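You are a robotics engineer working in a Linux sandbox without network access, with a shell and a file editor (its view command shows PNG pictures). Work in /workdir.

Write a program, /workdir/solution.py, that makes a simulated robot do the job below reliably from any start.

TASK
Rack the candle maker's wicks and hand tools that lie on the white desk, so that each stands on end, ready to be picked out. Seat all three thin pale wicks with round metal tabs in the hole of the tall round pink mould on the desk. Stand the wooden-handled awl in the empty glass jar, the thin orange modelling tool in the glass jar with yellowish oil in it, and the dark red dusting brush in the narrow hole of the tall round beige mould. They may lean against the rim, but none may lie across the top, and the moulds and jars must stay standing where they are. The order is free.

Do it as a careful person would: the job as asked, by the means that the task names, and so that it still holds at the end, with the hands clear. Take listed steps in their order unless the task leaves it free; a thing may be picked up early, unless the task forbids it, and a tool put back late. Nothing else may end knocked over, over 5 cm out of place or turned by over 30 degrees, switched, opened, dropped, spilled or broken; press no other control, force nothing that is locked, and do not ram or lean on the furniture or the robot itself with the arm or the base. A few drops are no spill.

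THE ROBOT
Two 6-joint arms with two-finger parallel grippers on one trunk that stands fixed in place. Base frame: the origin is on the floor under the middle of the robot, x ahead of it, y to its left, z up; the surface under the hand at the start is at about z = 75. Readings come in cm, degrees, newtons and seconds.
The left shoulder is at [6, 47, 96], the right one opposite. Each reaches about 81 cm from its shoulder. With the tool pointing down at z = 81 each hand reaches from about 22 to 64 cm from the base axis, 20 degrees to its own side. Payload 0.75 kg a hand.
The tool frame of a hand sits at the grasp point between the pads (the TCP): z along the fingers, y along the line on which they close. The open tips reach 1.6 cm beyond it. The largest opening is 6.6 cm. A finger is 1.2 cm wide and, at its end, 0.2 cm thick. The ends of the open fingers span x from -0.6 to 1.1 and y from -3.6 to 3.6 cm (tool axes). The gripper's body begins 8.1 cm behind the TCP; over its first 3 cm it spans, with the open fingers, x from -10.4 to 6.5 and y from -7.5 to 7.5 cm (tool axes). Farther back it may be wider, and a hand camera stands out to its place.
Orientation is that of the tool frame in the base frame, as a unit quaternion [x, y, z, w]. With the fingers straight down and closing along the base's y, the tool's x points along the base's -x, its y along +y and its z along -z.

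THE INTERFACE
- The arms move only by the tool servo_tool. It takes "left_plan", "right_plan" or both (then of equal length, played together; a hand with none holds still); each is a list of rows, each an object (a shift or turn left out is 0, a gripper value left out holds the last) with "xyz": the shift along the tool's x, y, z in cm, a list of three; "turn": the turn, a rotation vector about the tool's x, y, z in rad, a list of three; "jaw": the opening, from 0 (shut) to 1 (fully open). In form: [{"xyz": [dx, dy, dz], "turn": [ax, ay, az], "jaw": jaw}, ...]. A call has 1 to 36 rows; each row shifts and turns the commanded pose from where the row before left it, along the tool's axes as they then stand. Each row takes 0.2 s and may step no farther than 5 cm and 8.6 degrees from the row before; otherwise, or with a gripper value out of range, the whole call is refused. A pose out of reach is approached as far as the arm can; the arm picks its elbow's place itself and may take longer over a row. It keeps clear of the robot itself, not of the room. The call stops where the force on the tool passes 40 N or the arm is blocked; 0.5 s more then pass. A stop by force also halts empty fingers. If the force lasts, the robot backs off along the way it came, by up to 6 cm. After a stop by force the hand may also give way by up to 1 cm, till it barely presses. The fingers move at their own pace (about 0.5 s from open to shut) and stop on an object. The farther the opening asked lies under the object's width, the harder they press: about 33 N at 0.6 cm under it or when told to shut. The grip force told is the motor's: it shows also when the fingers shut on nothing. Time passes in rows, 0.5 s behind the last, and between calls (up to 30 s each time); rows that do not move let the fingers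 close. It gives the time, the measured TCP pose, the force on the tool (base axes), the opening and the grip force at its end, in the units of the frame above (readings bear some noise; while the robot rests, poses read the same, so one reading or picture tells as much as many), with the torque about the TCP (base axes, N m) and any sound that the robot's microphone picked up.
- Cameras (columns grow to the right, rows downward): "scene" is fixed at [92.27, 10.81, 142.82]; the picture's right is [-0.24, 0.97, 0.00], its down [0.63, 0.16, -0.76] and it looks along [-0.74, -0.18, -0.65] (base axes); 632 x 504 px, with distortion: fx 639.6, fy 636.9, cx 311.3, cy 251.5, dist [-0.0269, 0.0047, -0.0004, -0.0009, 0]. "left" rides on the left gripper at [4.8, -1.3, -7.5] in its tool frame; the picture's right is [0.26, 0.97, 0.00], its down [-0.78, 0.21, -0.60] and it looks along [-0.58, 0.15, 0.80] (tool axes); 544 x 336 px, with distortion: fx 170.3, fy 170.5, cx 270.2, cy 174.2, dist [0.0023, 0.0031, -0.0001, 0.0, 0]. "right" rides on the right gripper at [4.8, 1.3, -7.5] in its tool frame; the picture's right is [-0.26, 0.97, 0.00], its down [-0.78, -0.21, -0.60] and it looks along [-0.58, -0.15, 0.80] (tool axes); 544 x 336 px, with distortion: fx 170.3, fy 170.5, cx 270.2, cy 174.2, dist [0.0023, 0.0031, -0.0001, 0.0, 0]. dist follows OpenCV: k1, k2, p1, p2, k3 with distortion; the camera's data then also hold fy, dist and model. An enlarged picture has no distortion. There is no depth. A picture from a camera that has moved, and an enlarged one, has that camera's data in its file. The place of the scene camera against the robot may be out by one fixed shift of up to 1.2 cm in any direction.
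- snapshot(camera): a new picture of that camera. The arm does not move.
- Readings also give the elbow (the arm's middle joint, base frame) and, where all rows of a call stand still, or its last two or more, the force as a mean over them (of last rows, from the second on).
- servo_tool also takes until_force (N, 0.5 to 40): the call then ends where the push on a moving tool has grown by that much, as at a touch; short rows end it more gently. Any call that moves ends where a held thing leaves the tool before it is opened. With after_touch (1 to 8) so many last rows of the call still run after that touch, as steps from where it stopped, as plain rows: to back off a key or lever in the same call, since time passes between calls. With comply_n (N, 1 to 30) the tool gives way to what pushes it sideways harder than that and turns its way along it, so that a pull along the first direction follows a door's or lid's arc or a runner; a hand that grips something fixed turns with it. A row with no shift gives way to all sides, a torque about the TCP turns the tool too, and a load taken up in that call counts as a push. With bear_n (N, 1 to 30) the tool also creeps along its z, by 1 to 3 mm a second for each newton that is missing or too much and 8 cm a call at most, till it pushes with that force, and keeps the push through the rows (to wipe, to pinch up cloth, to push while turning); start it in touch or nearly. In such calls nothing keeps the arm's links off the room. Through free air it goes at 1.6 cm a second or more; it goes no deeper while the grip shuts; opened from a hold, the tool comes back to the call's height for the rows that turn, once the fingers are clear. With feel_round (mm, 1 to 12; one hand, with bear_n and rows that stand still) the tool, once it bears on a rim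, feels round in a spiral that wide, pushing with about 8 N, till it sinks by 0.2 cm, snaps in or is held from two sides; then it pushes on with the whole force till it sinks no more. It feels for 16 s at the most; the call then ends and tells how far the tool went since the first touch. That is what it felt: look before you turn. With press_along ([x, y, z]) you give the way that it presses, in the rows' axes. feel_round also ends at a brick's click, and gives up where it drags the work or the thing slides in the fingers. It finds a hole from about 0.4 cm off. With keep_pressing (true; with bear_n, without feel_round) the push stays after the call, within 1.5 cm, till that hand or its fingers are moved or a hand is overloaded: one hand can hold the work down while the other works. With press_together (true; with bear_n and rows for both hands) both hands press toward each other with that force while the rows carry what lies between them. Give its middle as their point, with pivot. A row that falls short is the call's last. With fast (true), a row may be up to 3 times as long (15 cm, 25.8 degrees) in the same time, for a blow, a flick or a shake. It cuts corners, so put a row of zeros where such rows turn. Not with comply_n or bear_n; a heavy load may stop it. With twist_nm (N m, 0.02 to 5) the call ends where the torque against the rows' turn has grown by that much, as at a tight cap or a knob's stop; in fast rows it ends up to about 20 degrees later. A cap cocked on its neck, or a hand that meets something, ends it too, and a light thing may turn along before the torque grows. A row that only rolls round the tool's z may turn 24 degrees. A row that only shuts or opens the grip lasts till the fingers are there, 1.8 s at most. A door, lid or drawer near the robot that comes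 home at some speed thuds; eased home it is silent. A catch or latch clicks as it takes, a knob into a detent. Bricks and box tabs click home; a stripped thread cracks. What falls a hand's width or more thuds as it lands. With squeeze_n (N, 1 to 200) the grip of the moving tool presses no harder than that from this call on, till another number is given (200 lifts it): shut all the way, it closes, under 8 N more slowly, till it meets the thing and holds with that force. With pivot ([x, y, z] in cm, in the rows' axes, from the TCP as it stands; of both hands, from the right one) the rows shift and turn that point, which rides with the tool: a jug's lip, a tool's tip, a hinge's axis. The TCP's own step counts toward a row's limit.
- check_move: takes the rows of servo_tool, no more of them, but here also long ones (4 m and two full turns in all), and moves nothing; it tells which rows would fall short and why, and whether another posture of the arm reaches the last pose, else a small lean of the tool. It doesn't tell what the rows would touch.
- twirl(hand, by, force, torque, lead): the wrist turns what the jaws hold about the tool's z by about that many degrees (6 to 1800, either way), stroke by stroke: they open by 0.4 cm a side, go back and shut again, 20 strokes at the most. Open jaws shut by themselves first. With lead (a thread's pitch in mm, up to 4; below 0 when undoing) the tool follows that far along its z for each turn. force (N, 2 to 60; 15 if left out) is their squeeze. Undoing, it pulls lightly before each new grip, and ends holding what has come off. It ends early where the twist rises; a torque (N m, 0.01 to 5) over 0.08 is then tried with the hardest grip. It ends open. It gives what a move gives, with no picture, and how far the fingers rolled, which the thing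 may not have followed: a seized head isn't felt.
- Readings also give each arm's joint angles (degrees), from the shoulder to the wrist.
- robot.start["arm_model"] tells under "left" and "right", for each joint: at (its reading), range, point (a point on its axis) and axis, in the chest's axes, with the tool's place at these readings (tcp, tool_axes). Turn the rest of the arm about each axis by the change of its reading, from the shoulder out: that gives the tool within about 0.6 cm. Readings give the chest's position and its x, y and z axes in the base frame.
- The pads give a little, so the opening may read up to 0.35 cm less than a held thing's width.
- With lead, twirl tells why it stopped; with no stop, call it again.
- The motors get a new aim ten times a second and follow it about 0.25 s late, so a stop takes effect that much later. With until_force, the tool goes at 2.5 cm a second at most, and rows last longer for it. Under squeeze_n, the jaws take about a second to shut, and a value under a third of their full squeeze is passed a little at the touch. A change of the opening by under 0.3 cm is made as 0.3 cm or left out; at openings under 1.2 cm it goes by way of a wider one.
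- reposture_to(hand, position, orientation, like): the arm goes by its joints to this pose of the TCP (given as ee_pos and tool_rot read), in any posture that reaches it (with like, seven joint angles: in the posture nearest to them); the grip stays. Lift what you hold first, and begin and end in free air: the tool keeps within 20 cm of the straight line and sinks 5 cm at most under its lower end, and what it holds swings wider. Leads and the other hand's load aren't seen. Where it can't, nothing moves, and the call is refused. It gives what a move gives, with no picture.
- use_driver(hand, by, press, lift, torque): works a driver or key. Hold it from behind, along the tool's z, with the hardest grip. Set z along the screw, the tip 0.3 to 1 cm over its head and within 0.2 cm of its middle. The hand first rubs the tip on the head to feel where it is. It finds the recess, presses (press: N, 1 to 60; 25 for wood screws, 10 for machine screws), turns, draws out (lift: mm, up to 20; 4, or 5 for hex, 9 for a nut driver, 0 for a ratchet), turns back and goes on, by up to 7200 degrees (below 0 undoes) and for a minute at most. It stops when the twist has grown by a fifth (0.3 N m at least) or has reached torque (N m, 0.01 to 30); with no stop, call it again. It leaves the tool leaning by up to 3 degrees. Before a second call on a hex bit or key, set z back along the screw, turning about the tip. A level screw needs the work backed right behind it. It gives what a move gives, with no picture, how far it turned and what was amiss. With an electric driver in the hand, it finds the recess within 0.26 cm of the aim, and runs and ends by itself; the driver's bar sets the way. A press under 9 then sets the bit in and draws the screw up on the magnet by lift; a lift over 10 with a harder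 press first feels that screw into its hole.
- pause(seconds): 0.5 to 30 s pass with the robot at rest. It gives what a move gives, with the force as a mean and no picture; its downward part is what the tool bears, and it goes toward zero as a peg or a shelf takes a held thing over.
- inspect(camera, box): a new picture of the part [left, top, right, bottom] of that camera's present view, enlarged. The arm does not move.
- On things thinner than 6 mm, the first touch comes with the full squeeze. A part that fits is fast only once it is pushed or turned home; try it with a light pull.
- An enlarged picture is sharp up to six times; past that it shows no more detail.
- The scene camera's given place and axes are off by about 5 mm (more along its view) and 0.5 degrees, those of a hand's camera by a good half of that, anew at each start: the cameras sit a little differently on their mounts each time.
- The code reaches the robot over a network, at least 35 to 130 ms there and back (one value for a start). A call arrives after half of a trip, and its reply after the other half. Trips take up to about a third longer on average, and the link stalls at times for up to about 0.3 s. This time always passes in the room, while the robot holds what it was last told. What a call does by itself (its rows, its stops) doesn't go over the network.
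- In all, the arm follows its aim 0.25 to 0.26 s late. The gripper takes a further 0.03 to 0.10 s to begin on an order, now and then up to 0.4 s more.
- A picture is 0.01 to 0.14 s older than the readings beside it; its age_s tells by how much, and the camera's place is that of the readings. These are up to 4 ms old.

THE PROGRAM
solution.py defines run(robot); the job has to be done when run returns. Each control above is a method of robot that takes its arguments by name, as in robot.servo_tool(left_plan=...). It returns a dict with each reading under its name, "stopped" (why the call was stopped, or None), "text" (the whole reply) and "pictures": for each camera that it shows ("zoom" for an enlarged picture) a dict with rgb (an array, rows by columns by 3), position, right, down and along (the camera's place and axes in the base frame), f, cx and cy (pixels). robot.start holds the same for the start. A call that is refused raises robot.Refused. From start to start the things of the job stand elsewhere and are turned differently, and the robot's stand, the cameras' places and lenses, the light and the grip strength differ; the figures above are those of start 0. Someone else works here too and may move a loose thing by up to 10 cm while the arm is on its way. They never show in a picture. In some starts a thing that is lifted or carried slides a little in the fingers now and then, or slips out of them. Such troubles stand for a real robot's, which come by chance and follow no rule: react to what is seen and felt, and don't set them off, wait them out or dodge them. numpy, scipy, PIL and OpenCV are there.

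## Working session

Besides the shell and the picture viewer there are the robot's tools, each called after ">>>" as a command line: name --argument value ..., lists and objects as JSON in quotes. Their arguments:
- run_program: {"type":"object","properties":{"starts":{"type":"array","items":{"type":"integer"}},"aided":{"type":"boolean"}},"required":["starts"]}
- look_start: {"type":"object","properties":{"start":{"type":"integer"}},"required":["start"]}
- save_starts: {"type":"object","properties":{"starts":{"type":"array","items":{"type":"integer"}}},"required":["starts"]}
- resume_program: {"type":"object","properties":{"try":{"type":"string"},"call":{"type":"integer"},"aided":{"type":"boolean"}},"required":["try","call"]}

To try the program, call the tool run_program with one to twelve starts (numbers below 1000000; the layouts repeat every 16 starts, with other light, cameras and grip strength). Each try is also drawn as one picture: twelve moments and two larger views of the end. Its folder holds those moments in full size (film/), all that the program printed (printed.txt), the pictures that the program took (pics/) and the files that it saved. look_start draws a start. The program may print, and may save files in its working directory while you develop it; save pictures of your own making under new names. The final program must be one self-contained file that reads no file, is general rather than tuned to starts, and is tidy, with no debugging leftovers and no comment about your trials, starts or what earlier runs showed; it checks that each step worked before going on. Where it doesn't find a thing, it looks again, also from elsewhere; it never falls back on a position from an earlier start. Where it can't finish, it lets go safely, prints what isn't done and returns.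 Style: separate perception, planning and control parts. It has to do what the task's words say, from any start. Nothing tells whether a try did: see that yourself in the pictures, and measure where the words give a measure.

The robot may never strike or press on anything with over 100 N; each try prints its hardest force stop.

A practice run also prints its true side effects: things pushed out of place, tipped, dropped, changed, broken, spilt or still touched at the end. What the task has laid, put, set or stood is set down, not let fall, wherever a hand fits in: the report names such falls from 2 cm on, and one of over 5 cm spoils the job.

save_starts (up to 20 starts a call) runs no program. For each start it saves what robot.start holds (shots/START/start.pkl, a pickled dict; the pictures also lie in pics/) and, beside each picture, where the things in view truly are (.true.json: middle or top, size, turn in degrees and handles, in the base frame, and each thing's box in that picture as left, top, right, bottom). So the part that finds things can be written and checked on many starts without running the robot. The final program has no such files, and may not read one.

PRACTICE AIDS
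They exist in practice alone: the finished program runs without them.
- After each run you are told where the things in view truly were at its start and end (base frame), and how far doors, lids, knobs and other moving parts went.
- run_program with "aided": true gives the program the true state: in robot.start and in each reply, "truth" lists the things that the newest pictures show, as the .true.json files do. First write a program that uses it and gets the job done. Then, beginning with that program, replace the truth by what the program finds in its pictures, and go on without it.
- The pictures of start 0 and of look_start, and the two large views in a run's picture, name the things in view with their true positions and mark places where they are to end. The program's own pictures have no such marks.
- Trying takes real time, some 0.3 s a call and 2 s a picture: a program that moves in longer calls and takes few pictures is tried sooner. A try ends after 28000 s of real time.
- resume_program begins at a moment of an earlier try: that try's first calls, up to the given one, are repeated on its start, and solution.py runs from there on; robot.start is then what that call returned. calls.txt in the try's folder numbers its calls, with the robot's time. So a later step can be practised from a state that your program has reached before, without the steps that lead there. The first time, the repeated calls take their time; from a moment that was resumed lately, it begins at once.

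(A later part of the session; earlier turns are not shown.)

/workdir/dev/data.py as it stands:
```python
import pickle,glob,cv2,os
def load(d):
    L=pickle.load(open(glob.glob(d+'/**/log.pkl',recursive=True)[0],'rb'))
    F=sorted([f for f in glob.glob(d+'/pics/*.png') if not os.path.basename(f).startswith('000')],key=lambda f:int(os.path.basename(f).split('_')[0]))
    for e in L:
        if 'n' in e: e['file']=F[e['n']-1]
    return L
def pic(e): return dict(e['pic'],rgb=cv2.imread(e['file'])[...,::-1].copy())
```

```bash
cd /workdir && cat src/3_planning.py src/4_control.py
```

```text
# ======================================================================================
# Planning
# ======================================================================================

FINGERS_DOWN = np.diag([-1.0, 1.0, -1.0])
FULL_OPENING = 6.6
FINGERTIP = np.array([0.25, 0.0, 1.6])            # middle of the fingers' ends, tool axes
STAND_FRONT, STAND_TOP = 17.6, 83.3               # the board that carries the arms
TURRET, TURRET_RADIUS = (6.0, 47.0, 100.0), 11.0  # top of the left arm's base; the right one is opposite
CLUTTER_FRONT, CLUTTER_TOP = 60.0, 86.0           # the back of the desk, where other things stand
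HOVER = 7.5                                       # over a grasp, for the first close look
LIFT = 11.0                                       # over a grasp, before the rod is turned
GATE, ENTRY = 2.8, 0.8                            # of a rod's foot over the mouth, for a rough and a fine aim
SAG = 1.5                                         # of a rising arm under its commanded way
BACK_OFF = 6.0                                    # from a rod that was let go


class Kinematics:
    """Closed-form kinematics of one arm, with the measures from the robot's own arm model.

    The joints are waist, shoulder, elbow, forearm roll, wrist pitch and wrist roll, with their
    signs turned so that both arms share the formulas."""

    MOVING = [0, 1, 3, 4, 5, 6]
    TOOL = np.array([[0.0, 0, 1], [0, 1, 0], [-1, 0, 0]])

    def __init__(self, start, hand):
        model = start["arm_model"][hand]
        point, axis = np.array(model["point"]), np.array(model["axis"])
        upper, fore, tool = point[3] - point[1], point[5] - point[3], model["tcp"] - point[5]
        self.hand = hand
        self.snags = []         # postures in which a step went wrong; plans shun them
        self.shoulder = point[1] + start["chest position"]
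        self.upper, self.fore, self.tool = (np.linalg.norm(v) for v in (upper, fore, tool))
        self.crook = np.arccos(upper[2] / self.upper) * np.sign(upper @ fore - upper[2] * fore[2])
        self.crook -= model["at"][1] * DEG
        self.signs = np.sign([axis[0] @ UP, 1, 1, axis[4] @ fore, 1, axis[6] @ tool])
        self.low, self.high = np.array(model["range"])[self.MOVING].T * DEG
        pose, camera = read_pose(start, hand), start["pictures"][hand]
        self.camera = (camera["position"] - pose.pos) @ pose.rot
        self.gaze = unit(camera["along"] - 0.33 * np.asarray(camera["down"])) @ pose.rot     # past the fingers

    def from_reading(self, degrees):
        return np.array(degrees)[self.MOVING] * DEG * self.signs

    def to_reading(self, joints):
        return np.insert(joints * self.signs / DEG, 2, 0.0).tolist()

    def elbow(self, joints):
        return self.shoulder + self.upper * heading(joints[..., 0], np.pi / 2 - self.crook - joints[..., 1])

    def forward(self, joints):
        waist, shoulder, elbow, roll, pitch, twist = joints.T
        fore = turn(UP, waist) @ turn(EY, shoulder + elbow - np.pi / 2)
        hand = fore @ turn(EX, roll) @ turn(EY, pitch) @ turn(EX, twist)
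        return Pose(self.elbow(joints) + self.fore * fore[..., 0] + self.tool * hand[..., 0], hand @ self.TOOL)

    def inverse(self, pose, bend):
        """Joints for poses, with the wrist pitched to the side that bend (+1 or -1) gives."""
        x, y, z = (pose.pos - self.tool * pose.rot[..., 2] - self.shoulder).T
        waist, out = np.arctan2(y, x), np.hypot(x, y)
        span = np.hypot(out, z)
        cosine = (self.upper ** 2 + span ** 2 - self.fore ** 2) / (2 * self.upper * span)
        upper = np.arctan2(out, z) - np.arccos(np.clip(cosine, -1, 1))
        fore = np.arctan2(self.upper * np.cos(upper) - z, out - self.upper * np.sin(upper))
        wrist = np.swapaxes(turn(UP, waist) @ turn(EY, fore), -1, -2) @ pose.rot @ self.TOOL.T
        return np.stack([waist, upper - self.crook, fore + np.pi / 2 - upper + self.crook,
                         np.arctan2(bend * wrist[..., 1, 0], -bend * wrist[..., 2, 0]),
                         bend * np.arccos(np.clip(wrist[..., 0, 0], -1, 1)),
                         np.arctan2(bend * wrist[..., 0, 1], bend * wrist[..., 0, 2])], -1)

    def slack(self, joints):
        """Degrees left to the nearest joint limit, to a stretched arm or to a straight wrist."""
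        to_limit = np.minimum(joints - self.low, self.high - joints).min(-1)
        to_stretch = joints[..., 2] - self.crook - 20 * DEG
        to_straight = np.abs(joints[..., 4]) - 6 * DEG
        return np.minimum.reduce([to_limit, to_stretch, to_straight]) / DEG

    def hull(self, opening):
        """Points that outline the hand, in tool axes."""
        def box(*spans):
            grid = combinations(*(np.linspace(a, b, int(np.ceil((b - a) / 2.6)) + 1) for a, b in spans))
            return grid.T[np.any([(g == a) | (g == b) for g, (a, b) in zip(grid, spans)], 0)]

        parts = [box((-1.7, 3.0), (-7.5, 7.5), (-9.7, -7.6)),
                 box((-3.2, 2.0), (-2.5, 2.5), (-22.0, -9.7)),
                 box((-10.4, -5.3), (-2.5, 2.5), (-13.5, -9.3)),
                 box(*((c - 1.2, c + 1.2) for c in self.camera + [0.4, 0, 0]))]
        for z in (1.6, 0.9, 0.2, -0.6, -1.6, -3.0, -4.5, -6.5):
            back, front, thick = (np.interp(z, (-6.5, -4.5, 1.6), sizes)
                                  for sizes in ((-1.9, -2.2, -0.2), (2.3, 2.8, 0.7), (2.4, 2.3, 0.2)))
            outer = opening / 2 + thick
            parts.append(combinations((back, (back + front) / 2, front), (-outer, 0, outer), (z,)).T)
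        return np.vstack(parts)

    def body(self, pose, joints, opening):
        """Balls (middles, radii) round hand and forearm; they grow with what the readings may be off."""
        hull = self.hull(opening)
        hand = pose.pos[..., None, :] + hull @ np.swapaxes(pose.rot, -1, -2)
        wrist = (pose.pos - self.tool * pose.rot[..., 2])[..., None, :]
        share = np.linspace(0.1, 1, 8)[:, None]
        forearm = wrist + share * (self.elbow(joints)[..., None, :] - wrist)
        doubt = np.minimum(0.3 + 0.06 * np.linalg.norm(hull, axis=1), 1.2)
        return np.concatenate([hand, forearm], -2), np.r_[doubt, np.full(len(share), 4.0)]


def clearance(balls, desk, skip=None, touching=False):
    """Least distance of the balls from the robot's stand, the desk and all on it but the rod skip.

    With touching, the fingers (the smallest balls) may come down to the desk."""
    points, radii = balls
    x, y, z = np.moveaxis(points, -1, 0)

    def corner(a, b):
        return np.hypot(np.maximum(a, 0), np.maximum(b, 0)) + np.minimum(np.maximum(a, b), 0)

    gaps = [np.where(touching & (radii < 0.6), np.inf, z - DESK_Z),
            corner(x - STAND_FRONT, z - STAND_TOP), corner(CLUTTER_FRONT - x, z - CLUTTER_TOP) + 0.5,
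            corner(np.hypot(x - TURRET[0], np.abs(y) - TURRET[1]) - TURRET_RADIUS, z - TURRET[2])]
    for holder in desk.holders.values():
        aside = np.linalg.norm(points[..., :2] - holder.mouth[:2], axis=-1)
        gaps.append(corner(aside - holder.kind.radius, z - holder.mouth[2]))
    for rod in desk.lying + desk.standing():
        if rod is not skip:
            gaps.append(segment_distance(points, rod.foot, rod.head) - rod.kind.thickness / 2)
    return (np.minimum.reduce(gaps) - radii).min(-1)


def shortfall(value, wanted, scale):
    """A cost that is 0 from the wanted value up and 1 at scale under it."""
    return (np.maximum(wanted - value, 0) / scale) ** 2


def stations_cost(kin, stations, bend, openings, desk, **contact):
    """Cost of going straight through batches of poses, infinite where the arm can't, and the joints
    at the first of them."""
    joints = np.array([kin.inverse(pose, bend) for pose in stations])
    slack = kin.slack(joints).min(0)
    swing = np.abs(np.diff(joints, axis=0)).max((0, 2), initial=0.0)
    able = (slack > 4) & (swing < 70 * DEG)
    room = np.full(len(slack), -np.inf)
    if able.any():
        room[able] = np.min([clearance(kin.body(pose.pick(able), q[able], opening), desk, **contact)
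                             for pose, q, opening in zip(stations, joints, openings)], 0)
    cost = shortfall(slack, 18, 10) + shortfall(room, 0.8, 0.5) + shortfall(room, 2.5, 3) + 0.5 * swing ** 2
    for snag in kin.snags:
        cost += 3 * np.exp(-np.sum((joints[0] - snag) ** 2, -1) / 0.5)
    return np.where(room > -0.3, cost, np.inf), joints[0]


def sight_gap(balls, eye, target):
    """How far the balls stay from the line of sight."""
    return (segment_distance(balls[0], target, eye) - balls[1]).min(-1)


def hidden_share(balls, eye, mouth):
    """How much of a holder's mouth and of the space over it the balls hide from the eye."""
    spots = mouth + np.r_[2.8 * heading(np.arange(0, 360, 72) * DEG), np.outer((0, 1.5, 3.5), UP)]
    return np.mean([ramp(sight_gap(balls, eye, spot), 1.6, 0.3) for spot in spots], 0)


class Grasp(NamedTuple):
    cost: float
    hand: str
    rod: Rod
    style: np.ndarray       # grip distance, side of the hand toward the foot, slant, roll
    pose: Pose
    joints: np.ndarray      # hovering over it


class Seating(NamedTuple):
    cost: float
    axis: np.ndarray        # of the rod
    joints: np.ndarray      # at the gate
    gate: np.ndarray        # three places of the rod's foot, from the holder's mouth
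    entry: np.ndarray
    seat: np.ndarray
    away: np.ndarray        # the hand's way out


def grasp_pose(rod, style):
    """The pose with the open fingers round the lying rod and down on the desk."""
    grip, side, slant, roll = style
    along = unit(level(rod.axis))
    square = np.c_[-along, np.cross(UP, along), -UP] @ turn(UP, (1 - side) * np.pi / 2)
    rot = turn(along, roll * DEG) @ turn(np.cross(UP, along), slant * DEG) @ square
    tip_height = 0.45 * np.abs(rot[..., 2, 0]) + (rod.kind.opening / 2 + 0.2) * np.abs(rot[..., 2, 1])
    point = rod.at(grip)
    beyond = (DESK_Z + tip_height - point[..., 2]) / rot[..., 2, 2]
    return Pose(point + beyond[..., None] * rot[..., 2] - rot @ FINGERTIP, rot)


def grasp_options(kin, rod, original, desk):
    """The ways for one hand to take the rod, the cheapest first."""
    kind = rod.kind
    slants = (-10, 0, 5, 10, 20) if kind.tab else (-10, 0, 10, 18, 25, 32)
    styles = combinations(kind.grips, (1, -1), slants, (0, -5, 5, -10, 10, -16, 16))
    poses = grasp_pose(rod, styles)
    stations = [poses.shifted(height * UP) for height in (HOVER, 5, 2.5, 0, LIFT)]
    openings = [FULL_OPENING] + [kind.opening] * 4
    cost, joints = stations_cost(kin, stations, 1, openings, desk, skip=original, touching=True)
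    grip, _, slant, roll = styles
    cost += 0.25 * np.abs(grip - kind.grips[0]) + ((slant - kind.slant) / 20) ** 2 + (roll / 10) ** 2
    return [Grasp(cost[i], kin.hand, rod, styles[:, i], poses.pick(i), joints[i])
            for i in np.argsort(cost) if np.isfinite(cost[i])]


def plan_seating(kin, held, desk, eye, step=15):
    """The best way to stand the held rod (in tool axes) in its holder, in sight of the eye."""
    kind, holder = held.kind, desk.holders[held.kind.holder]
    spin, way, bend = combinations(np.arange(0, 360, step) * DEG, np.arange(0, 360, 2 * step) * DEG, (1, -1))
    axis = heading(way, (90 - kind.lean) * DEG)
    rot = turn_between(UP, axis) @ turn(UP, spin) @ turn_between(held.axis, UP)
    seat = kind.seat * heading(way) + (holder.kind.floor - holder.kind.height) * UP
    mates = desk.mates(kind)
    back = unit(-level(rot[..., 2]))
    entry = max(kind.seat, 0) * heading(way) + ENTRY * UP
    gate = level(entry) + GATE * UP + (2.0 if mates else 0.0) * unit(heading(way) + 0.5 * back)
    away = unit(back + 0.35 * UP)
    seated = Pose(holder.mouth + seat - rot @ held.foot, rot)
    above = seated.shifted(entry - seat)
    stations = [seated.shifted(gate - seat), above, seated, seated.shifted(BACK_OFF * away)]
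    cost, joints = stations_cost(kin, stations, bend, [kind.release] * 4, desk)
    able = np.isfinite(cost)
    if not able.any():
        return None
    cost[able] += 5 * hidden_share(kin.body(above.pick(able), joints[able], 0.0), eye, holder.mouth)
    if kind.count > 1:      # they go round the hole, so that the last place is left on the hand's side
        sides = [unit(level(mate.foot)) for mate in mates] + [back] * (len(mates) < kind.count - 1)
        cost += sum(2 * (np.sum(heading(way) * side, -1) - np.cos(2 * np.pi / kind.count)) ** 2 for side in sides)
    else:
        cost += 0.3 * (1 - heading(way) @ EX)
    track = np.r_[np.linspace(gate, entry, 5), np.linspace(entry, seat, 5)]
    for mate in mates:
        cost += shortfall(segment_distance(track, mate.foot, mate.head), kind.tab + 0.5, 0.25).mean(0)
    best = np.argmin(cost)
    return Seating(cost[best], axis[best], joints[best], gate[best], entry[best], seat[best], away[best])


def plan_grasp(kins, rod, desk, eye):
    """The grasp that serves best both to take the rod and to stand it in its holder."""
    best = None
    for kin, way in itertools.product(kins, [rod, rod.reversed()] if rod.kind.reversible else [rod]):
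        tried = set()
        for grasp in grasp_options(kin, way, rod, desk):
            hold = tuple(grasp.style[1:3])
            if hold in tried or (best and grasp.cost >= best.cost):
                continue
            tried.add(hold)
            seating = plan_seating(kin, way.in_tool(grasp.pose), desk, eye, step=30)
            if seating:
                cost = grasp.cost + seating.cost + 0.1 * np.abs(seating.joints - grasp.joints).sum()
                if not best or cost < best.cost:
                    best = grasp._replace(cost=cost)
    return best


def plan_viewpoint(kin, target, desk, other, eyes, steepness=36):
    """Joints from which the hand's camera sees the target and the space over it past the other
    arm's balls, from another side than the eyes that already look at it and out of their way."""
    toward = np.arctan2(*(kin.shoulder - target)[1::-1])
    azimuth, elevation, distance, roll, bend = combinations(
        toward + np.arange(-90, 91, 15) * DEG, (steepness + np.array([-9, 0, 9, 20])) * DEG, (27, 33, 40),
        np.array([0, 180]) * DEG, (1, -1))
    outward = heading(azimuth, elevation)
    rot = (turn(outward, roll) @ turn(UP, azimuth + np.pi) @ turn(EY, elevation) @ kin.TOOL
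           @ turn_between(kin.gaze, UP))
    camera = target + 2.5 * UP + distance[:, None] * outward
    poses = Pose(camera - rot @ kin.camera, rot)
    cost, joints = stations_cost(kin, [poses], bend, [FULL_OPENING], desk)
    cost += 0.03 * distance + ((elevation - steepness * DEG) / (25 * DEG)) ** 2 + 0.1 * np.abs(joints[:, 3:]).sum(1)
    for eye in eyes:
        cost += 4 * (outward @ unit(eye - target)) ** 4
    for i in np.flatnonzero(np.isfinite(cost)):
        balls = kin.body(poses.pick(i), joints[i], FULL_OPENING)
        apart = balls_apart(balls, other)
        cost[i] += shortfall(apart, 8, 2) + shortfall(clearance(balls, desk), 4, 2) if apart > 3 else np.inf
        cost[i] += 8 * hidden_share((other[0], other[1] + 0.8), camera[i], target)
        cost[i] += sum(8 * hidden_share(balls, eye, target) for eye in eyes[:1])
        for rod in desk.standing():
            if np.linalg.norm(level(rod.foot - target)) > 4:
                stem = rod.at(np.linspace(0, rod.kind.length, 12))
                cost[i] += shortfall(sight_gap((stem, 0.5), camera[i], target), 3, 2.5)
    return joints[np.argmin(cost)] if np.isfinite(cost).any() else None


def plan_rest(kin, eye):
    """Joints with which the arm hides the least of the desk from the eye and is out of the other's way."""
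    side = np.sign(kin.shoulder[1])
    pos = combinations((8, 16, 24, 32, 40), side * np.array([24, 32, 42, 52, 60]), (102, 110)).T
    poses = Pose(pos, np.tile(FINGERS_DOWN, (len(pos), 1, 1)))
    cost, joints = stations_cost(kin, [poses], 1, [FULL_OPENING], Desk())
    cost += shortfall(np.linalg.norm(level(pos - kin.shoulder), axis=1), 22, 1)
    cost += 0.02 * np.linalg.norm(pos - [24, side * 32, 102], axis=1)
    spots = combinations(np.arange(22, 60, 4), np.arange(-46, 42, 4), (DESK_Z + 2,)).T[:, None]
    for i in np.flatnonzero(cost < 10):
        cost[i] += 0.2 * np.sum(sight_gap(kin.body(poses.pick(i), joints[i], FULL_OPENING), eye, spots) < 1.5)
    return joints[np.argmin(cost)]


def balls_apart(a, b):
    gaps = np.linalg.norm(a[0][..., ::2, None, :] - b[0][::2], axis=-1)
    return (gaps - a[1][::2, None] - b[1][::2]).min()


def plan_transit(kin, start, goal, opening, desk, other, held=None):
    """Joints along a free way between two postures. The wrist turns evenly while the tool goes
    straight over the desk, in an arch no higher than it needs."""
    ends = kin.forward(np.array([start, goal])).pos
    best, best_room = None, -np.inf
    for rise, pull in ((0, 0), (4, 0), (8, 0), (13, 0), (8, 8), (19, 0), (13, 14)):
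        steps = max(np.abs(goal - start).max() / (5 * DEG), (np.linalg.norm(ends[1] - ends[0]) + 3 * rise) / 2.5)
        share = np.linspace(0, 1, int(steps) + 3)[:, None]
        bulge = rise * UP + pull * unit(level(kin.shoulder - ends.mean(0)))
        done = share * share * (3 - 2 * share) if rise else share
        track = ends[0] + done * (ends[1] - ends[0]) + np.sin(np.pi * share) * bulge
        joints = start + done * (goal - start)
        for _ in range(8):
            pos = kin.forward(joints).pos
            slope = np.stack([(kin.forward(joints + 1e-4 * e).pos - pos) / 1e-4 for e in np.eye(6)[:3]], -1)
            across = np.swapaxes(slope, 1, 2)
            change = np.linalg.solve(across @ slope + 20 * np.eye(3), across @ (track - pos)[..., None])
            joints[:, :3] += np.clip(change[..., 0], -0.2, 0.2)
            joints[:, 2] = np.clip(joints[:, 2], kin.crook + 20 * DEG, kin.high[2] - 5 * DEG)
        poses = kin.forward(joints)
        points, radii = kin.body(poses, joints, opening)
        if held:
            stem = held.at(np.linspace(0, held.kind.length, 8))
            points = np.concatenate([points, poses.pos[:, None] + stem @ np.swapaxes(poses.rot, 1, 2)], 1)
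            radii = np.r_[radii, np.full(len(stem), 1.0)]
        room = clearance((points - SAG * UP, radii), desk)
        wanted = np.minimum(2.5, np.minimum(room[0] + 15 * share, room[-1] + 15 * (1 - share)) - 0.3)[:, 0]
        spare = min((room - wanted).min(), balls_apart((points[::2], radii), other) - 3)
        if spare > best_room:
            best, best_room = joints, spare
        if spare >= 0:
            break
    return best



# ======================================================================================
# Control
# ======================================================================================

MAX_ROWS = 36


def read_pose(reply, hand):
    return Pose(np.array(reply[f"{hand}_ee_pos"], float), Rotation.from_quat(reply[f"{hand}_tool_rot"]).as_matrix())


def turn_vector(a, b):
    """The rotation vector from the axes a to b, in the axes a."""
    return Rotation.from_matrix(np.swapaxes(a, -1, -2) @ b).as_rotvec()


class Arm:
    """Moves one arm. Rows build on the commanded pose, which the soft joints trail, so that pose
    is kept beside the measured one."""

    def __init__(self, robot, hand):
        self.robot, self.hand = robot, hand
        self.kin = Kinematics(robot.start, hand)
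        self.reply = robot.start
        self.command = self.pose

    @property
    def pose(self):
        return read_pose(self.reply, self.hand)

    @property
    def joints(self):
        return self.kin.from_reading(self.reply[f"{self.hand}_joint angles"])

    @property
    def gap(self):
        return self.reply[f"{self.hand}_finger_gap"]

    @property
    def holding(self):
        """Whether something keeps the shut jaws apart."""
        return self.gap > 0.03

    @property
    def push(self):
        return self.reply[f"{self.hand}_ft_force"][2]

    @property
    def eye(self):
        return self.pose.pos + self.pose.rot @ self.kin.camera

    def body(self):
        return self.kin.body(self.pose, self.joints, self.gap)

    def _call(self, control, **arguments):
        try:
            self.reply = control(**arguments)
        except self.robot.Refused as refusal:
            raise Setback(str(refusal)) from refusal
        if self.reply["stopped"]:
            self.command = self.pose
            raise Setback(self.reply["stopped"])

    def _plan(self, poses):
        rows = [{"xyz": ((b.pos - a.pos) @ a.rot).tolist(), "turn": turn_vector(a.rot, b.rot).tolist()}
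                for a, b in zip([self.command] + poses, poses)]
        return {f"{self.hand}_plan": rows}

    def follow(self, poses):
        """Commands the poses one after the other, a row each."""
        for first in range(0, len(poses), MAX_ROWS):
            part = poses[first:first + MAX_ROWS]
            self._call(self.robot.servo_tool, **self._plan(part))
            self.command, pose = part[-1], self.pose
            if (np.linalg.norm(pose.pos - self.command.pos) > 5.5
                    or np.linalg.norm(turn_vector(pose.rot, self.command.rot)) > 12 * DEG):
                self.reposture(self.joints)
                raise Setback(f"the {self.hand} arm fell short of its aim")

    def shift(self, by, rot=None, step=2.0):
        """Moves the commanded pose along a straight line, and turns it to rot."""
        start = self.command
        twist = turn_vector(start.rot, start.rot if rot is None else rot)
        rows = int(max(np.linalg.norm(by) / step, np.linalg.norm(twist) / (6 * DEG))) + 1
        self.follow([Pose(start.pos + share * by, start.rot @ turn(twist, share))
                     for share in np.arange(1, rows + 1) / rows])

    def move(self, pose, step=2.0):
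        self.shift(pose.pos - self.command.pos, pose.rot, step)

    def settle(self, target, point=np.zeros(3), within=0.12, tries=3):
        """Brings a point of the tool to the target by its readings, making up for friction and sag."""
        for _ in range(tries):
            error = target - self.pose.pos - self.pose.rot @ point
            if np.linalg.norm(error * [1, 1, 0.5]) < within:
                return
            self.shift(error, step=1.0)

    def travel(self, joints):
        """Follows a way given in joint angles, in rows of a gentle pace."""
        poses = self.kin.forward(joints)
        effort = np.max([np.linalg.norm(np.diff(poses.pos, axis=0), axis=1) / 3.5,
                         np.linalg.norm(turn_vector(poses.rot[:-1], poses.rot[1:]), axis=1) / (7.5 * DEG),
                         np.abs(np.diff(joints, axis=0)).max(1) / (9 * DEG)], 0)
        spent = np.r_[0, np.cumsum(effort + 1e-6)]
        marks = np.linspace(0, spent[-1], int(spent[-1]) + 2)[1:]
        poses = self.kin.forward(np.array([np.interp(marks, spent, column) for column in joints.T]).T)
        poses = [poses.pick(i) for i in range(len(marks))]
        outline = poses[::-(len(poses) // MAX_ROWS + 1)][::-1]
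        if f"{self.hand} hand would fall short" in self.robot.check_move(**self._plan(outline)):
            raise Setback(f"the {self.hand} arm can't go that way")
        self.follow(poses)
        if np.abs(self.joints - joints[-1]).max() > 45 * DEG:
            self.reposture(joints[-1])

    def reposture(self, joints):
        pose = self.kin.forward(joints)
        self._call(self.robot.reposture_to, hand=self.hand, position=pose.pos.tolist(),
                   orientation=Rotation.from_matrix(pose.rot).as_quat().tolist(), like=self.kin.to_reading(joints))
        self.command = pose

    def commanded_joints(self):
        return min((self.kin.inverse(self.command, bend) for bend in (1, -1)),
                   key=lambda joints: np.abs(joints - self.joints).sum())

    def set_jaws(self, opening, wait=0):
        self._call(self.robot.servo_tool, **{f"{self.hand}_plan": [{"jaw": opening / FULL_OPENING}] + [{}] * wait})

    def feel_down(self, target, beyond, point=np.zeros(3), step=0.3):
        """Lowers a point of the tool in steps over the target, at most so far beyond it. Tells
        whether it met something on the way; the hand then rests on that without pressing."""
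        def place():
            return self.pose.pos + self.pose.rot @ point

        stalls = 0
        while place()[2] > target[2] - beyond + step / 2:
            before, push = place(), self.push
            self.shift(0.5 * level(target - before) - step * UP)
            stalls = stalls + 1 if before[2] - place()[2] < 0.25 * step else 0
            pressing = self.push > (10 if stalls > 1 else max(push + 6, 12) if stalls else 22)
            if pressing or self.pose.pos[2] - self.command.pos[2] > 2.2:
                self.shift(self.pose.pos - self.command.pos)
                return True
        return False
```

```bash
cd /workdir && cat src/5_job.py; cat dev/debug.py; cat dev/build.sh; cat dev/edit.py
```

```text
# ======================================================================================
# The job
# ======================================================================================

ROUNDS, SEATING_TRIES = 22, 5
FAIR_COST = 8.0             # a rod whose grasp costs more waits for the others
LOOKOUTS = ((36, 36), (50, 22), (34, 12), (46, -2))     # for the left hand; the right one's are opposite


class Job:
    """Surveys the desk, racks one rod, checks it, and begins again."""

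    def __init__(self, robot):
        self.arms = {hand: Arm(robot, hand) for hand in HANDS}
        self.eyes = Eyes(robot)
        self.desk = Desk()
        self.rests = {hand: plan_rest(arm.kin, self.eyes.scene.place) for hand, arm in self.arms.items()}
        self.held = None        # the rod that is being carried, in its hand's tool axes
        self.misses = 0         # picks that have failed in a row

    # Getting about

    def other(self, arm):
        return next(each for each in self.arms.values() if each is not arm)

    def go_to(self, arm, joints, held=None):
        start = arm.commanded_joints()
        if np.abs(start - joints).max() > 0.5 * DEG:
            arm.travel(plan_transit(arm.kin, start, joints, arm.gap, self.desk, self.other(arm).body(), held))

    def rest(self, *arms, held=None):
        """Parks the arms; one that is hindered first draws up and toward its place."""
        for arm in arms:
            goal = self.rests[arm.hand]
            for attempt in range(3):
                with contextlib.suppress(Setback):
                    if attempt:
                        arm.shift(4 * UP + 4 * unit(level(arm.kin.forward(goal).pos - arm.pose.pos)))
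                    self.go_to(arm, goal, held)
                    break

    @staticmethod
    @contextlib.contextmanager
    def trying(arm, joints):
        """Marks the posture as one to shun if the step fails."""
        try:
            yield
        except Setback as setback:
            if not isinstance(setback, Surprise):
                arm.kin.snags.append(joints)
            raise

    def watch(self, arm, target, eyes=(), **options):
        """Points the hand's camera at the target."""
        joints = plan_viewpoint(arm.kin, target, self.desk, self.other(arm).body(), eyes, **options)
        if joints is None:
            raise Setback(f"the {arm.hand} hand finds no place to look from")
        with self.trying(arm, joints):
            arm.set_jaws(FULL_OPENING)
            self.go_to(arm, joints)

    def anchor(self, by):
        """Shifts all that is known, and the scene camera with it, to agree with the working hand."""
        self.desk.shift(by)
        self.eyes.scene.place = self.eyes.scene.place + by

    # Finding things

    def take_in(self, camera):
        """Adds what the camera shows to what has been seen in this survey, lined up by the holders."""
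        plan = self.eyes.plan(camera)
        holders = find_holders(plan, self.desk)
        offsets = [self.desk.holders[kind].mouth - holders[kind].mouth for kind in filter(self.sees, holders)]
        off = np.median([each for each in offsets if np.linalg.norm(each) < 6] or [np.zeros(3)], 0)
        self.desk.holders.update({kind: holders[kind].shifted(off) for kind in holders if not self.sees(kind)})
        rods = find_rods(plan.but(place=plan.place + off), self.desk)
        self.desk.lying = clearest(self.desk.lying + rods, self.desk, 3.5) if self.desk.lying else rods

    def sees(self, holder_kind):
        return holder_kind in self.desk.holders and self.desk.holders[holder_kind].score > 0

    def survey(self, arms):
        """Looks at the desk anew: with the scene camera, and then, for as long as the caller asks
        for more, with the arms' cameras from over each part of it."""
        self.desk.lying = []
        for holder in self.desk.holders.values():
            holder.score = 0.0
        self.take_in("scene")
        if len(self.desk.holders) == len(HOLDER_KINDS):
            yield
        for arm in arms:
            for x, y in LOOKOUTS:
                with contextlib.suppress(Setback):
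                    self.watch(arm, np.array([x, y if arm.hand == "left" else -y, DESK_Z]), steepness=69)
                    self.take_in(arm.hand)
            self.rest(arm)
        yield

    def next_grasp(self):
        """The grasp for the next rod, or None, and whether a kind that was due went without one."""
        kins, best, passed_over = [arm.kin for arm in self.arms.values()], None, False
        for kind in self.desk.wanted():
            rods = [rod for rod in self.desk.lying if rod.kind is kind and self.sees(kind.holder)]
            grasp = None
            for grasp in filter(None, (plan_grasp(kins, rod, self.desk, self.eyes.scene.place) for rod in rods)):
                if grasp.cost < FAIR_COST:
                    return grasp, passed_over
                if not best or grasp.cost < best.cost:
                    best = grasp
            passed_over |= not grasp
        return best, passed_over

    def choose(self):
        """The grasp for the next rod, or None. If a rod is amiss, or after several misses, every
        camera has its say first."""
        grasp = None
        for _ in self.survey(self.arms.values()):
            grasp, passed_over = self.next_grasp()
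            if not passed_over and self.misses < 3:
                break
        return grasp

    def recount(self, kind, arm, in_place):
        """Looks what stands in the kind's holder, from more sides if it is less than expected.
        The arm's camera helps; it may be in place already."""
        holder, known = self.desk.holders[kind.holder], self.desk.mates(kind)
        top = holder.at(kind.length - 1) + 0.25 * kind.length * np.array([EX, -EX, EY, -EY])
        views, eyes = [], []
        for look in range(5):
            if look > in_place:
                self.watch(arm, holder.mouth, eyes, steepness=48)
            view = self.eyes.holder(arm.hand if look else "scene", holder, top)
            if look or view:
                eyes.append(arm.eye if look else view.place)
            views += [view] if view else []
            if len(views) > 1:
                found = find_standing(views, kind, holder, known)
                if len(found) >= len(known) or look == 4:
                    self.desk.racked = [rod for rod in self.desk.racked if rod.kind is not kind]
                    self.desk.racked += [rod.shifted(-holder.mouth) for rod in found]
                    return

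    # Picking up and putting back

    def hover(self, arm, grasp):
        """Brings the open hand over the rod, and gives the rod as the hand's camera shows it."""
        rod = grasp.rod
        self.go_to(arm, grasp.joints)
        arm.set_jaws(FULL_OPENING)
        for _ in range(3):
            before, rod = rod, self.eyes.lying(arm.hand, rod, 4.0)
            if not rod:
                self.desk.blanks.append(before.middle)
                break
            off = level(rod.middle - before.middle)
            self.anchor(off)
            if np.linalg.norm(off) > 2.0 + 0.5 * self.misses:
                break
            arm.move(grasp_pose(rod, grasp.style).shifted(HOVER * UP))
            if np.linalg.norm(off) < 1.0:
                return rod
        raise (Setback if self.misses > 1 else Surprise)(f"the {grasp.rod.kind.name} is not where it was seen")

    def pick(self, arm, grasp):
        """Pinches the rod. Gives the pose in which it was taken."""
        rod = self.hover(arm, grasp)
        kind, pose = rod.kind, grasp_pose(rod, grasp.style)
        arm.set_jaws(kind.opening)
        try:
            arm.move(pose.shifted(2.2 * UP))
            arm.settle(pose.pos + 2.0 * UP, within=0.25, tries=1)
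            near = self.eyes.lying(arm.hand, rod, 1.2)
            if not near:
                raise Setback(f"the {kind.name} is not seen under the fingers")
            along = unit(level(rod.axis))       # from so near, its ends may be out of sight
            rod = near.shifted(along * (along @ (rod.middle - near.middle)))
            pose = grasp_pose(rod, grasp.style)
            arm.shift(pose.pos + 0.9 * UP - arm.pose.pos, step=0.6)
            if not arm.feel_down(pose.pos, 1.8):
                raise Setback("the fingers did not meet the desk")
            taken = arm.pose
            held = rod.shifted((taken.pos[2] - pose.pos[2]) * UP).in_tool(taken)
            arm.set_jaws(0.0, wait=1)
            if not arm.holding:
                raise Setback(f"the jaws missed the {kind.name}")
        except Setback:
            with contextlib.suppress(Setback):
                arm.set_jaws(kind.opening)
            arm.shift(HOVER * UP)
            raise
        self.held = Rod(kind, held.foot * [1, 0, 1], unit(held.axis * [1, 0, 1]))
        self.desk.lying.remove(min(self.desk.lying, key=lambda lying: np.linalg.norm(lying.middle - rod.middle)))
        return taken

    def put_back(self, arm, taken):
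        """Lays the held rod down where it was taken."""
        self.go_to(arm, arm.kin.inverse(taken.shifted(LIFT * UP), 1), self.held)
        arm.move(taken.shifted(2.0 * UP))
        arm.feel_down(taken.pos + 0.2 * UP, 0.0)
        arm.set_jaws(self.held.kind.opening, wait=1)
        self.held = None
        arm.shift(HOVER * UP)

    # Standing it in its holder

    def measure(self, arm, wary, rough):
        """Finds the held rod against its holder, from as many sides as it takes. If wary, it breaks
        off when the scene camera loses sight of the holder, which may have been moved."""
        kind, helper = self.held.kind, self.other(arm)
        holder, expected = self.desk.holders[kind.holder], self.held.in_base(arm.pose)
        allowed = 1.0 if rough else 0.3 * (holder.kind.hole - kind.tab)
        by_tab = kind.tab and not rough
        rod, sightings, eyes = expected, [], []
        for look in range(4):
            if look > (0 if rough else 1):
                self.watch(helper, holder.mouth, eyes)
            points = [rod.foot] if by_tab else [rod.foot, rod.at(kind.body[1] - 2)]
            view = self.eyes.holder(helper.hand if look else "scene", holder, points)
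            if wary and not look and not view:
                raise Setback(f"the {holder.kind.name} is no longer seen in its place")
            if by_tab:
                sighting = view and sight_tab(view, rod)
            else:
                sighting = view and sight_rod(view.without(self.desk.standing()), rod,
                                              3.0 if rough else 1.2, 0.05 if look else 0.01)
            if look or sighting:
                eyes.append(helper.eye if look else view.place)
            if sighting:
                sightings.append(sighting)
                rod, doubt = fuse(sightings, expected, holder.mouth)
                if len(sightings) > 1 and doubt < allowed:
                    off = level(expected.at(kind.grips[0]) - rod.at(kind.grips[0]))
                    self.anchor(off)
                    self.held = rod.shifted(off).in_tool(arm.pose)
                    return
        raise Setback(f"the {kind.name} can't be made out over the {holder.kind.name}")

    def present(self, arm, plan, foot):
        """Brings the held rod upright as planned, with its foot at that place from the holder's mouth."""
        target = self.desk.holders[self.held.kind.holder].mouth + foot
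        pose = arm.pose
        change = turn_between(pose.rot @ self.held.axis, plan.axis)
        arm.shift(target - change @ pose.rot @ self.held.foot - pose.pos, change @ arm.command.rot, step=0.7)
        arm.settle(target, self.held.foot)

    def seat(self, arm, wary):
        """Stands the held rod in its holder and lets go."""
        kind = self.held.kind
        holder = self.desk.holders[kind.holder]
        plan = plan_seating(arm.kin, self.held, self.desk, self.eyes.scene.place)
        if not plan:
            raise Setback(f"the {arm.hand} hand finds no way to the {holder.kind.name}")

        def foot():
            return self.held.in_base(arm.pose).foot - holder.mouth

        with self.trying(arm, plan.joints):
            self.go_to(arm, plan.joints, self.held)
            self.measure(arm, wary, rough=True)
            if self.held.in_base(arm.pose).axis @ plan.axis < np.cos(10 * DEG):
                raise Setback(f"the {kind.name} has turned in the fingers")
            self.present(arm, plan, plan.gate)
            try:
                for _ in range(3):
                    self.present(arm, plan, plan.entry)
                    self.measure(arm, wary, rough=False)
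                    if np.linalg.norm(level(foot() - plan.entry)) < 0.25 * holder.kind.hole:
                        break
                else:
                    raise Setback(f"the {kind.name} does not come to rest over the hole")
                arm.settle(holder.mouth + plan.entry, self.held.foot)
                arm.feel_down(holder.mouth + plan.seat, 0.0, self.held.foot, step=0.5)
                if foot()[2] > plan.seat[2] + 1.3:
                    raise Setback(f"the {kind.name} caught on its way in")
            except Setback:
                arm.shift((plan.gate[2] - foot()[2]) * UP, step=1.0)
                raise
        self.desk.racked.append(self.held.in_base(arm.pose).shifted(-holder.mouth))
        self.held = None
        arm.set_jaws(kind.release, wait=2)
        arm.shift(BACK_OFF * plan.away, step=1.0)

    def rack(self, grasp):
        """Takes a rod to its holder. If it won't go in, it is laid down again."""
        arm, kind = self.arms[grasp.hand], grasp.rod.kind
        helper, missing = self.other(arm), self.desk.missing(kind)
        self.misses += 1
        with self.trying(arm, grasp.joints):
            taken = self.pick(arm, grasp)
        self.misses, wary = 0, True
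        for attempt in range(SEATING_TRIES + 2):
            try:
                if not attempt:
                    arm.shift(LIFT * UP + max(30 - taken.pos[0], 0) * EX)
                else:
                    self.rest(helper)
                    self.rest(arm, held=self.held)
                    before = self.desk.holders[kind.holder].mouth
                    any(self.sees(kind.holder) for _ in self.survey([helper]))
                    wary = np.linalg.norm(self.desk.holders[kind.holder].mouth - before) > 0.5
                if attempt < SEATING_TRIES and self.sees(kind.holder):
                    self.seat(arm, wary)
                else:
                    arm.kin.snags.append(grasp.joints)
                    self.put_back(arm, taken)
            except Setback as setback:
                print(f"Trying again: {setback}")
                self.held = self.held if arm.holding else None
            if not self.held:
                break
        self.rest(arm)
        self.recount(kind, helper, in_place=self.desk.missing(kind) < missing)

    # The whole

    def confirm(self):
        """Looks whether all still stands as it was left."""
        for _ in self.survey(self.arms.values()):
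            if all(map(self.sees, HOLDER_KINDS)):
                break
        for kind in ROD_KINDS:
            arm = self.arms["left" if self.desk.holders[kind.holder].mouth[1] > 0 else "right"]
            self.recount(kind, arm, in_place=False)
            self.rest(arm)

    def run(self):
        for _ in range(ROUNDS):
            self.rest(*self.arms.values())
            try:
                if not self.desk.wanted():
                    self.confirm()
                grasp = self.desk.wanted() and self.choose()
                if not grasp:
                    break
                self.rack(grasp)
            except Setback as setback:
                print(f"Trying again: {setback}")
        self.rest(*self.arms.values())
        for kind in self.desk.wanted():
            print(f"Not done: {self.desk.missing(kind)} {kind.name} not seen standing in the {kind.holder.name}.")
        if not self.desk.wanted():
            print("All wicks and tools stand in their holders.")


def run(robot):
    Job(robot).run()

# ---- development wrapper
import pickle,traceback,time as _time
np.set_printoptions(precision=2,suppress=True,linewidth=200)
NAMES={'tabbed wick':WICK,'wooden awl':AWL,'orange modelling tool':MODELLING_TOOL,'dusting brush':BRUSH}
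class Rec:
    def __init__(s,robot): s.r=robot;s.start=robot.start;s.Refused=robot.Refused;s.aided='truth' in robot.start;s.n=0;s.c=0;s.t=0;s.log=[];s.fits=[]
    def __getattr__(s,name):
        def call(**k):
            s.c+=1;r=getattr(s.r,name)(**k)
            if 'time_s' in r: s.t=r['time_s']
            if r.get('pictures'): s.n+=1
            if name=='reposture_to': L('REPOSTURE')
            if name=='check_move' and any('fall short' in a for a in r): L('CHECK',r['text'][:400])
            return r
        return call
R=None
def L(*a): print('%4.0f c%d'%(R.t,R.c),*a,flush=True)
def draw_rod(im,v,r,c=(0,0,255)):
    s=np.linspace(0,r.kind.length,40);side=unit(np.cross(r.axis,r.foot-v.place));Q=r.kind.radius(s)[:,None]+(0.15 if r.kind.tab else 0)
    P=v.project(np.r_[r.at(s)+Q*side,(r.at(s)-Q*side)[::-1]]);cv2.polylines(im,[np.int32(P*16)],True,c,1,cv2.LINE_AA,4)
    P=v.project(arc(r.foot[None],side[None],np.cross(side,r.axis)[None],r.kind.tab or .1,np.arange(0,360,20))[0]);cv2.polylines(im,[np.int32(P*16)],True,(0,200,0),1,cv2.LINE_AA,4)
def draw_holder(im,v,h,c=(0,0,255)):
    for r,z in((h.kind.hole,0),(h.kind.radius,0),(h.kind.radius,h.kind.height)):
        for p in v.project(h.mouth-z*UP+r*heading(np.arange(0,360,10)*DEG)): cv2.circle(im,tuple(np.int32(p*16)),12,c,-1,cv2.LINE_AA,4)
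def plain(x): return ('rod',x.kind.name,x.foot,x.axis) if isinstance(x,Rod) else ('holder',x.kind.name,x.mouth) if isinstance(x,Holder) else [plain(y) for y in x] if isinstance(x,(list,tuple)) else x
def save(tag,v,rods=(),holders=(),text='',args=()):
    im=np.ascontiguousarray(np.clip(v.rgb,0,255).astype(np.uint8))
    for r in rods: draw_rod(im,v,r)
    for h in holders: draw_holder(im,v,h)
    cv2.putText(im,'c%d %s %s'%(R.c,tag,text),(4,22),0,0.7,(255,0,0),2)
    R.log.append(dict(tag=tag,c=R.c,n=getattr(v,'n',R.n),place=v.place,matrix=v.matrix,tint=v.tint,args=plain(args),jpg=cv2.imencode('.jpg',im[...,::-1],[1,80])[1]))
def wrap(owner,name):
    def deco(f):
        g=globals()[name] if owner is None else getattr(owner,name)
        h=lambda *a,**k:f(g,*a,**k)
        globals().__setitem__(name,h) if owner is None else setattr(owner,name,h)
    return deco
def truth(kind,near):
    T=R.snapshot(camera='scene')['truth']
    nm={PINK_MOULD:'tall pink tulip mould',BEIGE_MOULD:'tall rosebud mould'}.get(kind.holder,'empty candle jar')
    h=min([np.array(o['centre']) for o in T if o['name']==nm],key=lambda c:np.linalg.norm(c-near),default=near);h=np.r_[h[:2],75+kind.holder.height]
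    return h,[(np.array(o['centre'])-h,o['tilt'],o['foot_top_z'][0]) for o in T if NAMES.get(o['name']) is kind and o['centre'][2]>77]
@wrap(Eyes,'_part')
def _(g,*a): v=g(*a);v.n=R.n;return v
@wrap(Eyes,'look')
def _(g,*a): R.v=g(*a);return R.v
@wrap(Eyes,'plan')
def _(g,*a): n=R.n;R.v=g(*a);R.v.n=(n+1,R.n);return R.v
@wrap(None,'fit_lying')
def _(g,*a): R.fit=g(*a);return R.fit
@wrap(None,'best_fit')
def _(g,*a,**k): f=g(*a,**k);R.fits=R.fits[-1:]+[f];return f
@wrap(Eyes,'lying')
def _(g,s,hand,rod,reach):
    try: return g(s,hand,rod,reach)
    finally: f=R.fit;save('close',R.v,[f],text='%.2f'%f.score,args=(rod,reach));L('  close %.2f'%f.score,(f.middle-rod.middle)[:2],'%.1f'%np.degrees(np.cross(rod.axis,f.axis)[2]))
@wrap(None,'sight_holder')
def _(g,v,h,reach,step):
    f=g(v,h,reach,step);R.seen=f
    if len(reach)==3: save('wide',pin(v,f,h),[],[h],'%.2f'%f.score,(h,))
    return f
@wrap(Eyes,'holder')
def _(g,s,cam,h,pts):
    p=g(s,cam,h,pts);f=R.seen;d=unit(f.mouth-R.v.place)
    R.pin='%s %.2f %.1f r%.0f'%(cam[0],f.score,np.linalg.norm(np.cross(d,f.mouth-h.mouth)),np.degrees(f.axis@unit(np.cross(d,UP))));R.h=h
    save('pin' if p else 'nopin',pin(R.v,f,h),[],[h],R.pin,(h,cam))
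    if not p: L('  NOPIN',R.pin)
    return p
@wrap(None,'sight_tab')
def _(g,v,rod):
    x=g(v,rod);f=R.fits[-1];save('tab',v,[f],[R.h],'%.2f pin %s'%(f.score,R.pin),(rod,));L('    tab %.2f'%f.score,f.foot-rod.foot,'pin',R.pin);return x
@wrap(None,'fit_held')
def _(g,v,rod,reach):
    f=g(v,rod,reach);save('held',v,[f],[R.h],'%.2f pin %s'%(f.score,R.pin),(rod,reach));L('    held %.2f'%f.score,f.foot-rod.foot,'pin',R.pin);return f
@wrap(None,'fuse')
def _(g,*a): R.fused=g(*a);return R.fused
@wrap(None,'find_standing')
def _(g,views,kind,h,most):
    F=g(views,kind,h,most)
    for v in views: save('stand',v,F,[h],' '.join('%.2f'%f.score for f in F),(h,most))
    L('  standing %d/%d views %d'%(len(F),len(most),len(views)),*['%.2f %s t%.0f'%(f.score,(f.at(kind.length/2)-h.mouth).round(1),np.degrees(np.arccos(f.axis[2]))) for f in F])
    if R.aided: L('      true',*['%s t%s f%s'%t for t in truth(kind,h.mouth)[1]])
    return F
@wrap(Job,'measure')
def _(g,s,arm,wary,rough):
    g(s,arm,wary,rough);k=s.held.kind;h=s.desk.holders[k.holder];rod=s.held.in_base(arm.pose);o=''
    if R.aided:
        m,T=truth(k,h.mouth);c=rod.at(k.length/2)-h.mouth
        if T: t=min(T,key=lambda t:np.linalg.norm(t[0]-c));o='ERR %s true tilt %s anchor %s'%(c-t[0],t[1] if k.tab else '',(h.mouth-m)[:2].round(1))
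    L('  measured','rough' if rough else 'fine',rod.foot-h.mouth,'doubt %.2f mis %.1f tilt %.1f'%(R.fused[1],R.fused[0].score,np.degrees(np.arccos(rod.axis[2]))),o)
@wrap(Job,'take_in')
def _(g,s,cam):
    g(s,cam);d=s.desk;save('plan',R.v,d.lying+d.standing(),d.holders.values(),cam)
    L('survey',cam,*['%s %.2f %s'%(k.name[0],h.score,h.mouth[:2].round(1)) for k,h in d.holders.items()],'|',*['%s %.2f %s'%(r.kind.name[0],r.score,r.middle[:2].round()) for r in d.lying])
@wrap(Job,'rack')
def _(g,s,x): L('RACK',x.rod.kind.name,x.rod.middle,'%.1f'%x.cost,x.hand,x.style,(x.joints/DEG).round());g(s,x)
@wrap(None,'plan_seating')
def _(g,*a,**k):
    p=g(*a,**k)
    if p and not k: L('  seating %.1f'%p.cost,(p.joints/DEG).round(),p.seat,'away',p.away)
    return p
@wrap(Arm,'feel_down')
def _(g,s,target,beyond,point=np.zeros(3),step=0.3):
    m=g(s,target,beyond,point,step);L('  feel',m,s.pose.pos+s.pose.rot@point-target);return m
@wrap(Arm,'set_jaws')
def _(g,s,o,wait=0):
    b=s.gap;g(s,o,wait)
    if wait: L('  jaws',b,'->',s.gap)
def run(robot):
    global R
    R=Rec(robot);t=_time.process_time()
    with open('out.txt','w') as f, contextlib.redirect_stdout(f):
        try: Job(R).run()
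        except Exception: print('CRASH',traceback.format_exc())
        L('end; cpu %.0f'%(_time.process_time()-t))
    pickle.dump(R.log,open('log.pkl','wb'))
    print(''.join(l[:110] for l in open('out.txt') if l[0].isalpha())[-700:])
cd /workdir; cat src/1_head.py src/2_perception.py src/3_planning.py src/4_control.py src/5_job.py > solution.py
[ "$1" = final ] || cat dev/debug.py >> solution.py
python -c "exec(open('solution.py').read())"
import re
def sub(f,old,new):
    p='/workdir/'+f;s=open(p).read();assert s.count(old)==1,(f,s.count(old),old[:60]);open(p,'w').write(s.replace(old,new))
def block(f,start,end,new):
    p='/workdir/'+f;s=open(p).read();assert s.count(start)==1,(f,s.count(start),start);a=s.index(start);b=s.index(end,a+len(start)) if end else len(s);open(p,'w').write(s[:a]+new+s[b:])
H,P,N,C,J,D='src/1_head.py','src/2_perception.py','src/3_planning.py','src/4_control.py','src/5_job.py','dev/debug.py'
```

```bash
cd /workdir && cat dev/lib.py dev/see.py; ls dev; ls runs | tail -30; df -h . | tail -1
```

```text
import sys,time,glob;sys.path.insert(0,'/workdir/dev')
from data import *
exec(compile(''.join(open('/workdir/'+f).read() for f in ['src/1_head.py','dev/truth.py','src/2_perception.py','src/3_planning.py','src/4_control.py']),'all','exec'))
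def sheet(ims,cols,out,w=None):
    ims=[np.clip(i,0,255).astype(np.uint8) for i in ims];ims=[np.dstack([i]*3) if i.ndim==2 else i for i in ims]
    if w: ims=[cv2.resize(i,(w,i.shape[0]*w//i.shape[1]),interpolation=cv2.INTER_AREA) for i in ims]
    H=max(i.shape[0] for i in ims);W=max(i.shape[1] for i in ims);R=-(-len(ims)//cols);o=np.zeros((R*H,cols*W,3),np.uint8)
    for k,i in enumerate(ims): o[k//cols*H:k//cols*H+i.shape[0],k%cols*W:k%cols*W+i.shape[1]]=i
    cv2.imwrite(out,o[...,::-1])
def label(im,t,y=22,s=0.7):
    im=np.ascontiguousarray(np.clip(im,0,255).astype(np.uint8));cv2.putText(im,str(t),(4,y),0,s,(255,0,0),2);return im
def wide_tint(d,cam):
    import json
    f='%s/pics/000_%s'%(d,cam)
    p=json.load(open(f+'.json'));p=p.get('camera',p) if isinstance(p.get('camera'),dict) else p
    return View.of(dict(p,rgb=cv2.imread(f+'.png')[...,::-1])).tint
def centre(r): return r.at(r.kind.length/2)
def draw_rod(im,v,r,c=(0,0,255)):
    s=np.linspace(0,r.kind.length,40);side=unit(np.cross(r.axis,r.foot-v.place));R=r.kind.radius(s)[:,None]+(0.15 if r.kind.tab else 0)
    P=v.project(np.r_[r.at(s)+R*side,(r.at(s)-R*side)[::-1]]);cv2.polylines(im,[np.int32(P*16)],True,c,1,cv2.LINE_AA,4)
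    P=v.project(arc(r.foot[None],side[None],np.cross(side,r.axis)[None],r.kind.tab or .1,np.arange(0,360,20))[0]);cv2.polylines(im,[np.int32(P*16)],True,(0,200,0),1,cv2.LINE_AA,4)
def draw_holder(im,v,h,c=(0,0,255)):
    for r,z in((h.kind.hole,0),(h.kind.radius,0),(h.kind.radius,h.kind.height)):
        P=v.project(h.mouth-z*UP+r*heading(np.arange(0,360,10)*DEG))
        for p in P: cv2.circle(im,tuple(np.int32(p*16)),12,c,-1,cv2.LINE_AA,4)
KINDS={k.name:k for k in ROD_KINDS+HOLDER_KINDS}
def thing(x): return x if not isinstance(x,(list,tuple)) else Rod(KINDS[x[1]],x[2],x[3]) if len(x) and isinstance(x[0],str) and x[0]=='rod' else Holder(KINDS[x[1]],x[2]) if len(x) and isinstance(x[0],str) else [thing(y) for y in x]
def log(run):
    d=glob.glob('/workdir/runs/'+run)[0];L=pickle.load(open(d+'/log.pkl','rb'))
    F=sorted([f for f in glob.glob(d+'/pics/*.png') if not os.path.basename(f).startswith('000')],key=lambda f:int(os.path.basename(f).split('_')[0]))
    for e in L: e['F']=F;e['run']=os.path.basename(d)
    return L
def view_of(e):
    import json
    if isinstance(e['n'],tuple):
        T=[]
        for f in e['F'][e['n'][0]-1:e['n'][1]]:
            if 'zoom' not in f: continue
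            p=json.load(open(f[:-4]+'.json'));p=p['camera'] if isinstance(p.get('camera'),dict) else p
            T.append(View.of(dict(p,rgb=cv2.imread(f)[...,::-1]),e['tint']).but(place=e['place']))
        return plan_view(T,DESK_SPOTS.min(0)[:2]-6,DESK_SPOTS.max(0)[:2]+6)
    return View(cv2.imread(e['F'][e['n']-1])[...,::-1].astype(np.float32),e['place'],e['matrix'],e['tint'])
import sys,pickle,glob,cv2,numpy as np
# see.py runs expr(tag,c) cols width [slice]
ims=[]
for r in sys.argv[1].split(','):
  for d in sorted(glob.glob('/workdir/runs/'+r)):
    L=pickle.load(open(glob.glob(d+'/**/log.pkl',recursive=True)[0],'rb'))
    I=[cv2.imdecode(e['jpg'],1) for e in L if eval(sys.argv[2],dict(e))]
    if len(sys.argv)>5: I=eval('I['+sys.argv[5]+']')
    for i in I: cv2.putText(i,d.split('/')[-1],(4,46),0,0.6,(0,0,255),2)
    ims+=I
cols,w=int(sys.argv[3]),int(sys.argv[4])
ims=[cv2.resize(i,(w,i.shape[0]*w//i.shape[1]),interpolation=cv2.INTER_AREA) for i in ims]
H=max(i.shape[0] for i in ims);o=np.zeros((-(-len(ims)//cols)*H,cols*w,3),np.uint8)
for k,i in enumerate(ims): o[k//cols*H:k//cols*H+i.shape[0],k%cols*w:k%cols*w+w]=i
cv2.imwrite('/workdir/tmp/a.png',o);print(len(ims),o.shape)
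aided.sh
build.sh
data.py
debug.py
edit.py
exp.py
kin.py
lib.py
mont.py
plantest.py
probe.py
probe2.py
see.py
show.py
stub.py
t1.py
t_aim.py
t_check.py
t_close.py
t_crop.py
t_pin.py
t_survey.py
t_wick.py
tri.py
truth.py
truthfit.py
013_start16
013_start2
013_start6
013_start7
013_start8
013_start9
014_start0
014_start3
015_start1
015_start10
015_start12
015_start14
015_start2
015_start5
015_start7
015_start9
016_start14
017_start14
018_start5
019_start5
020_start10
020_start11
020_start13
020_start14
020_start2
020_start4
020_start5
020_start6
020_start8
020_start9
/dev/vda        252G  4.0G   78G   5% /
```

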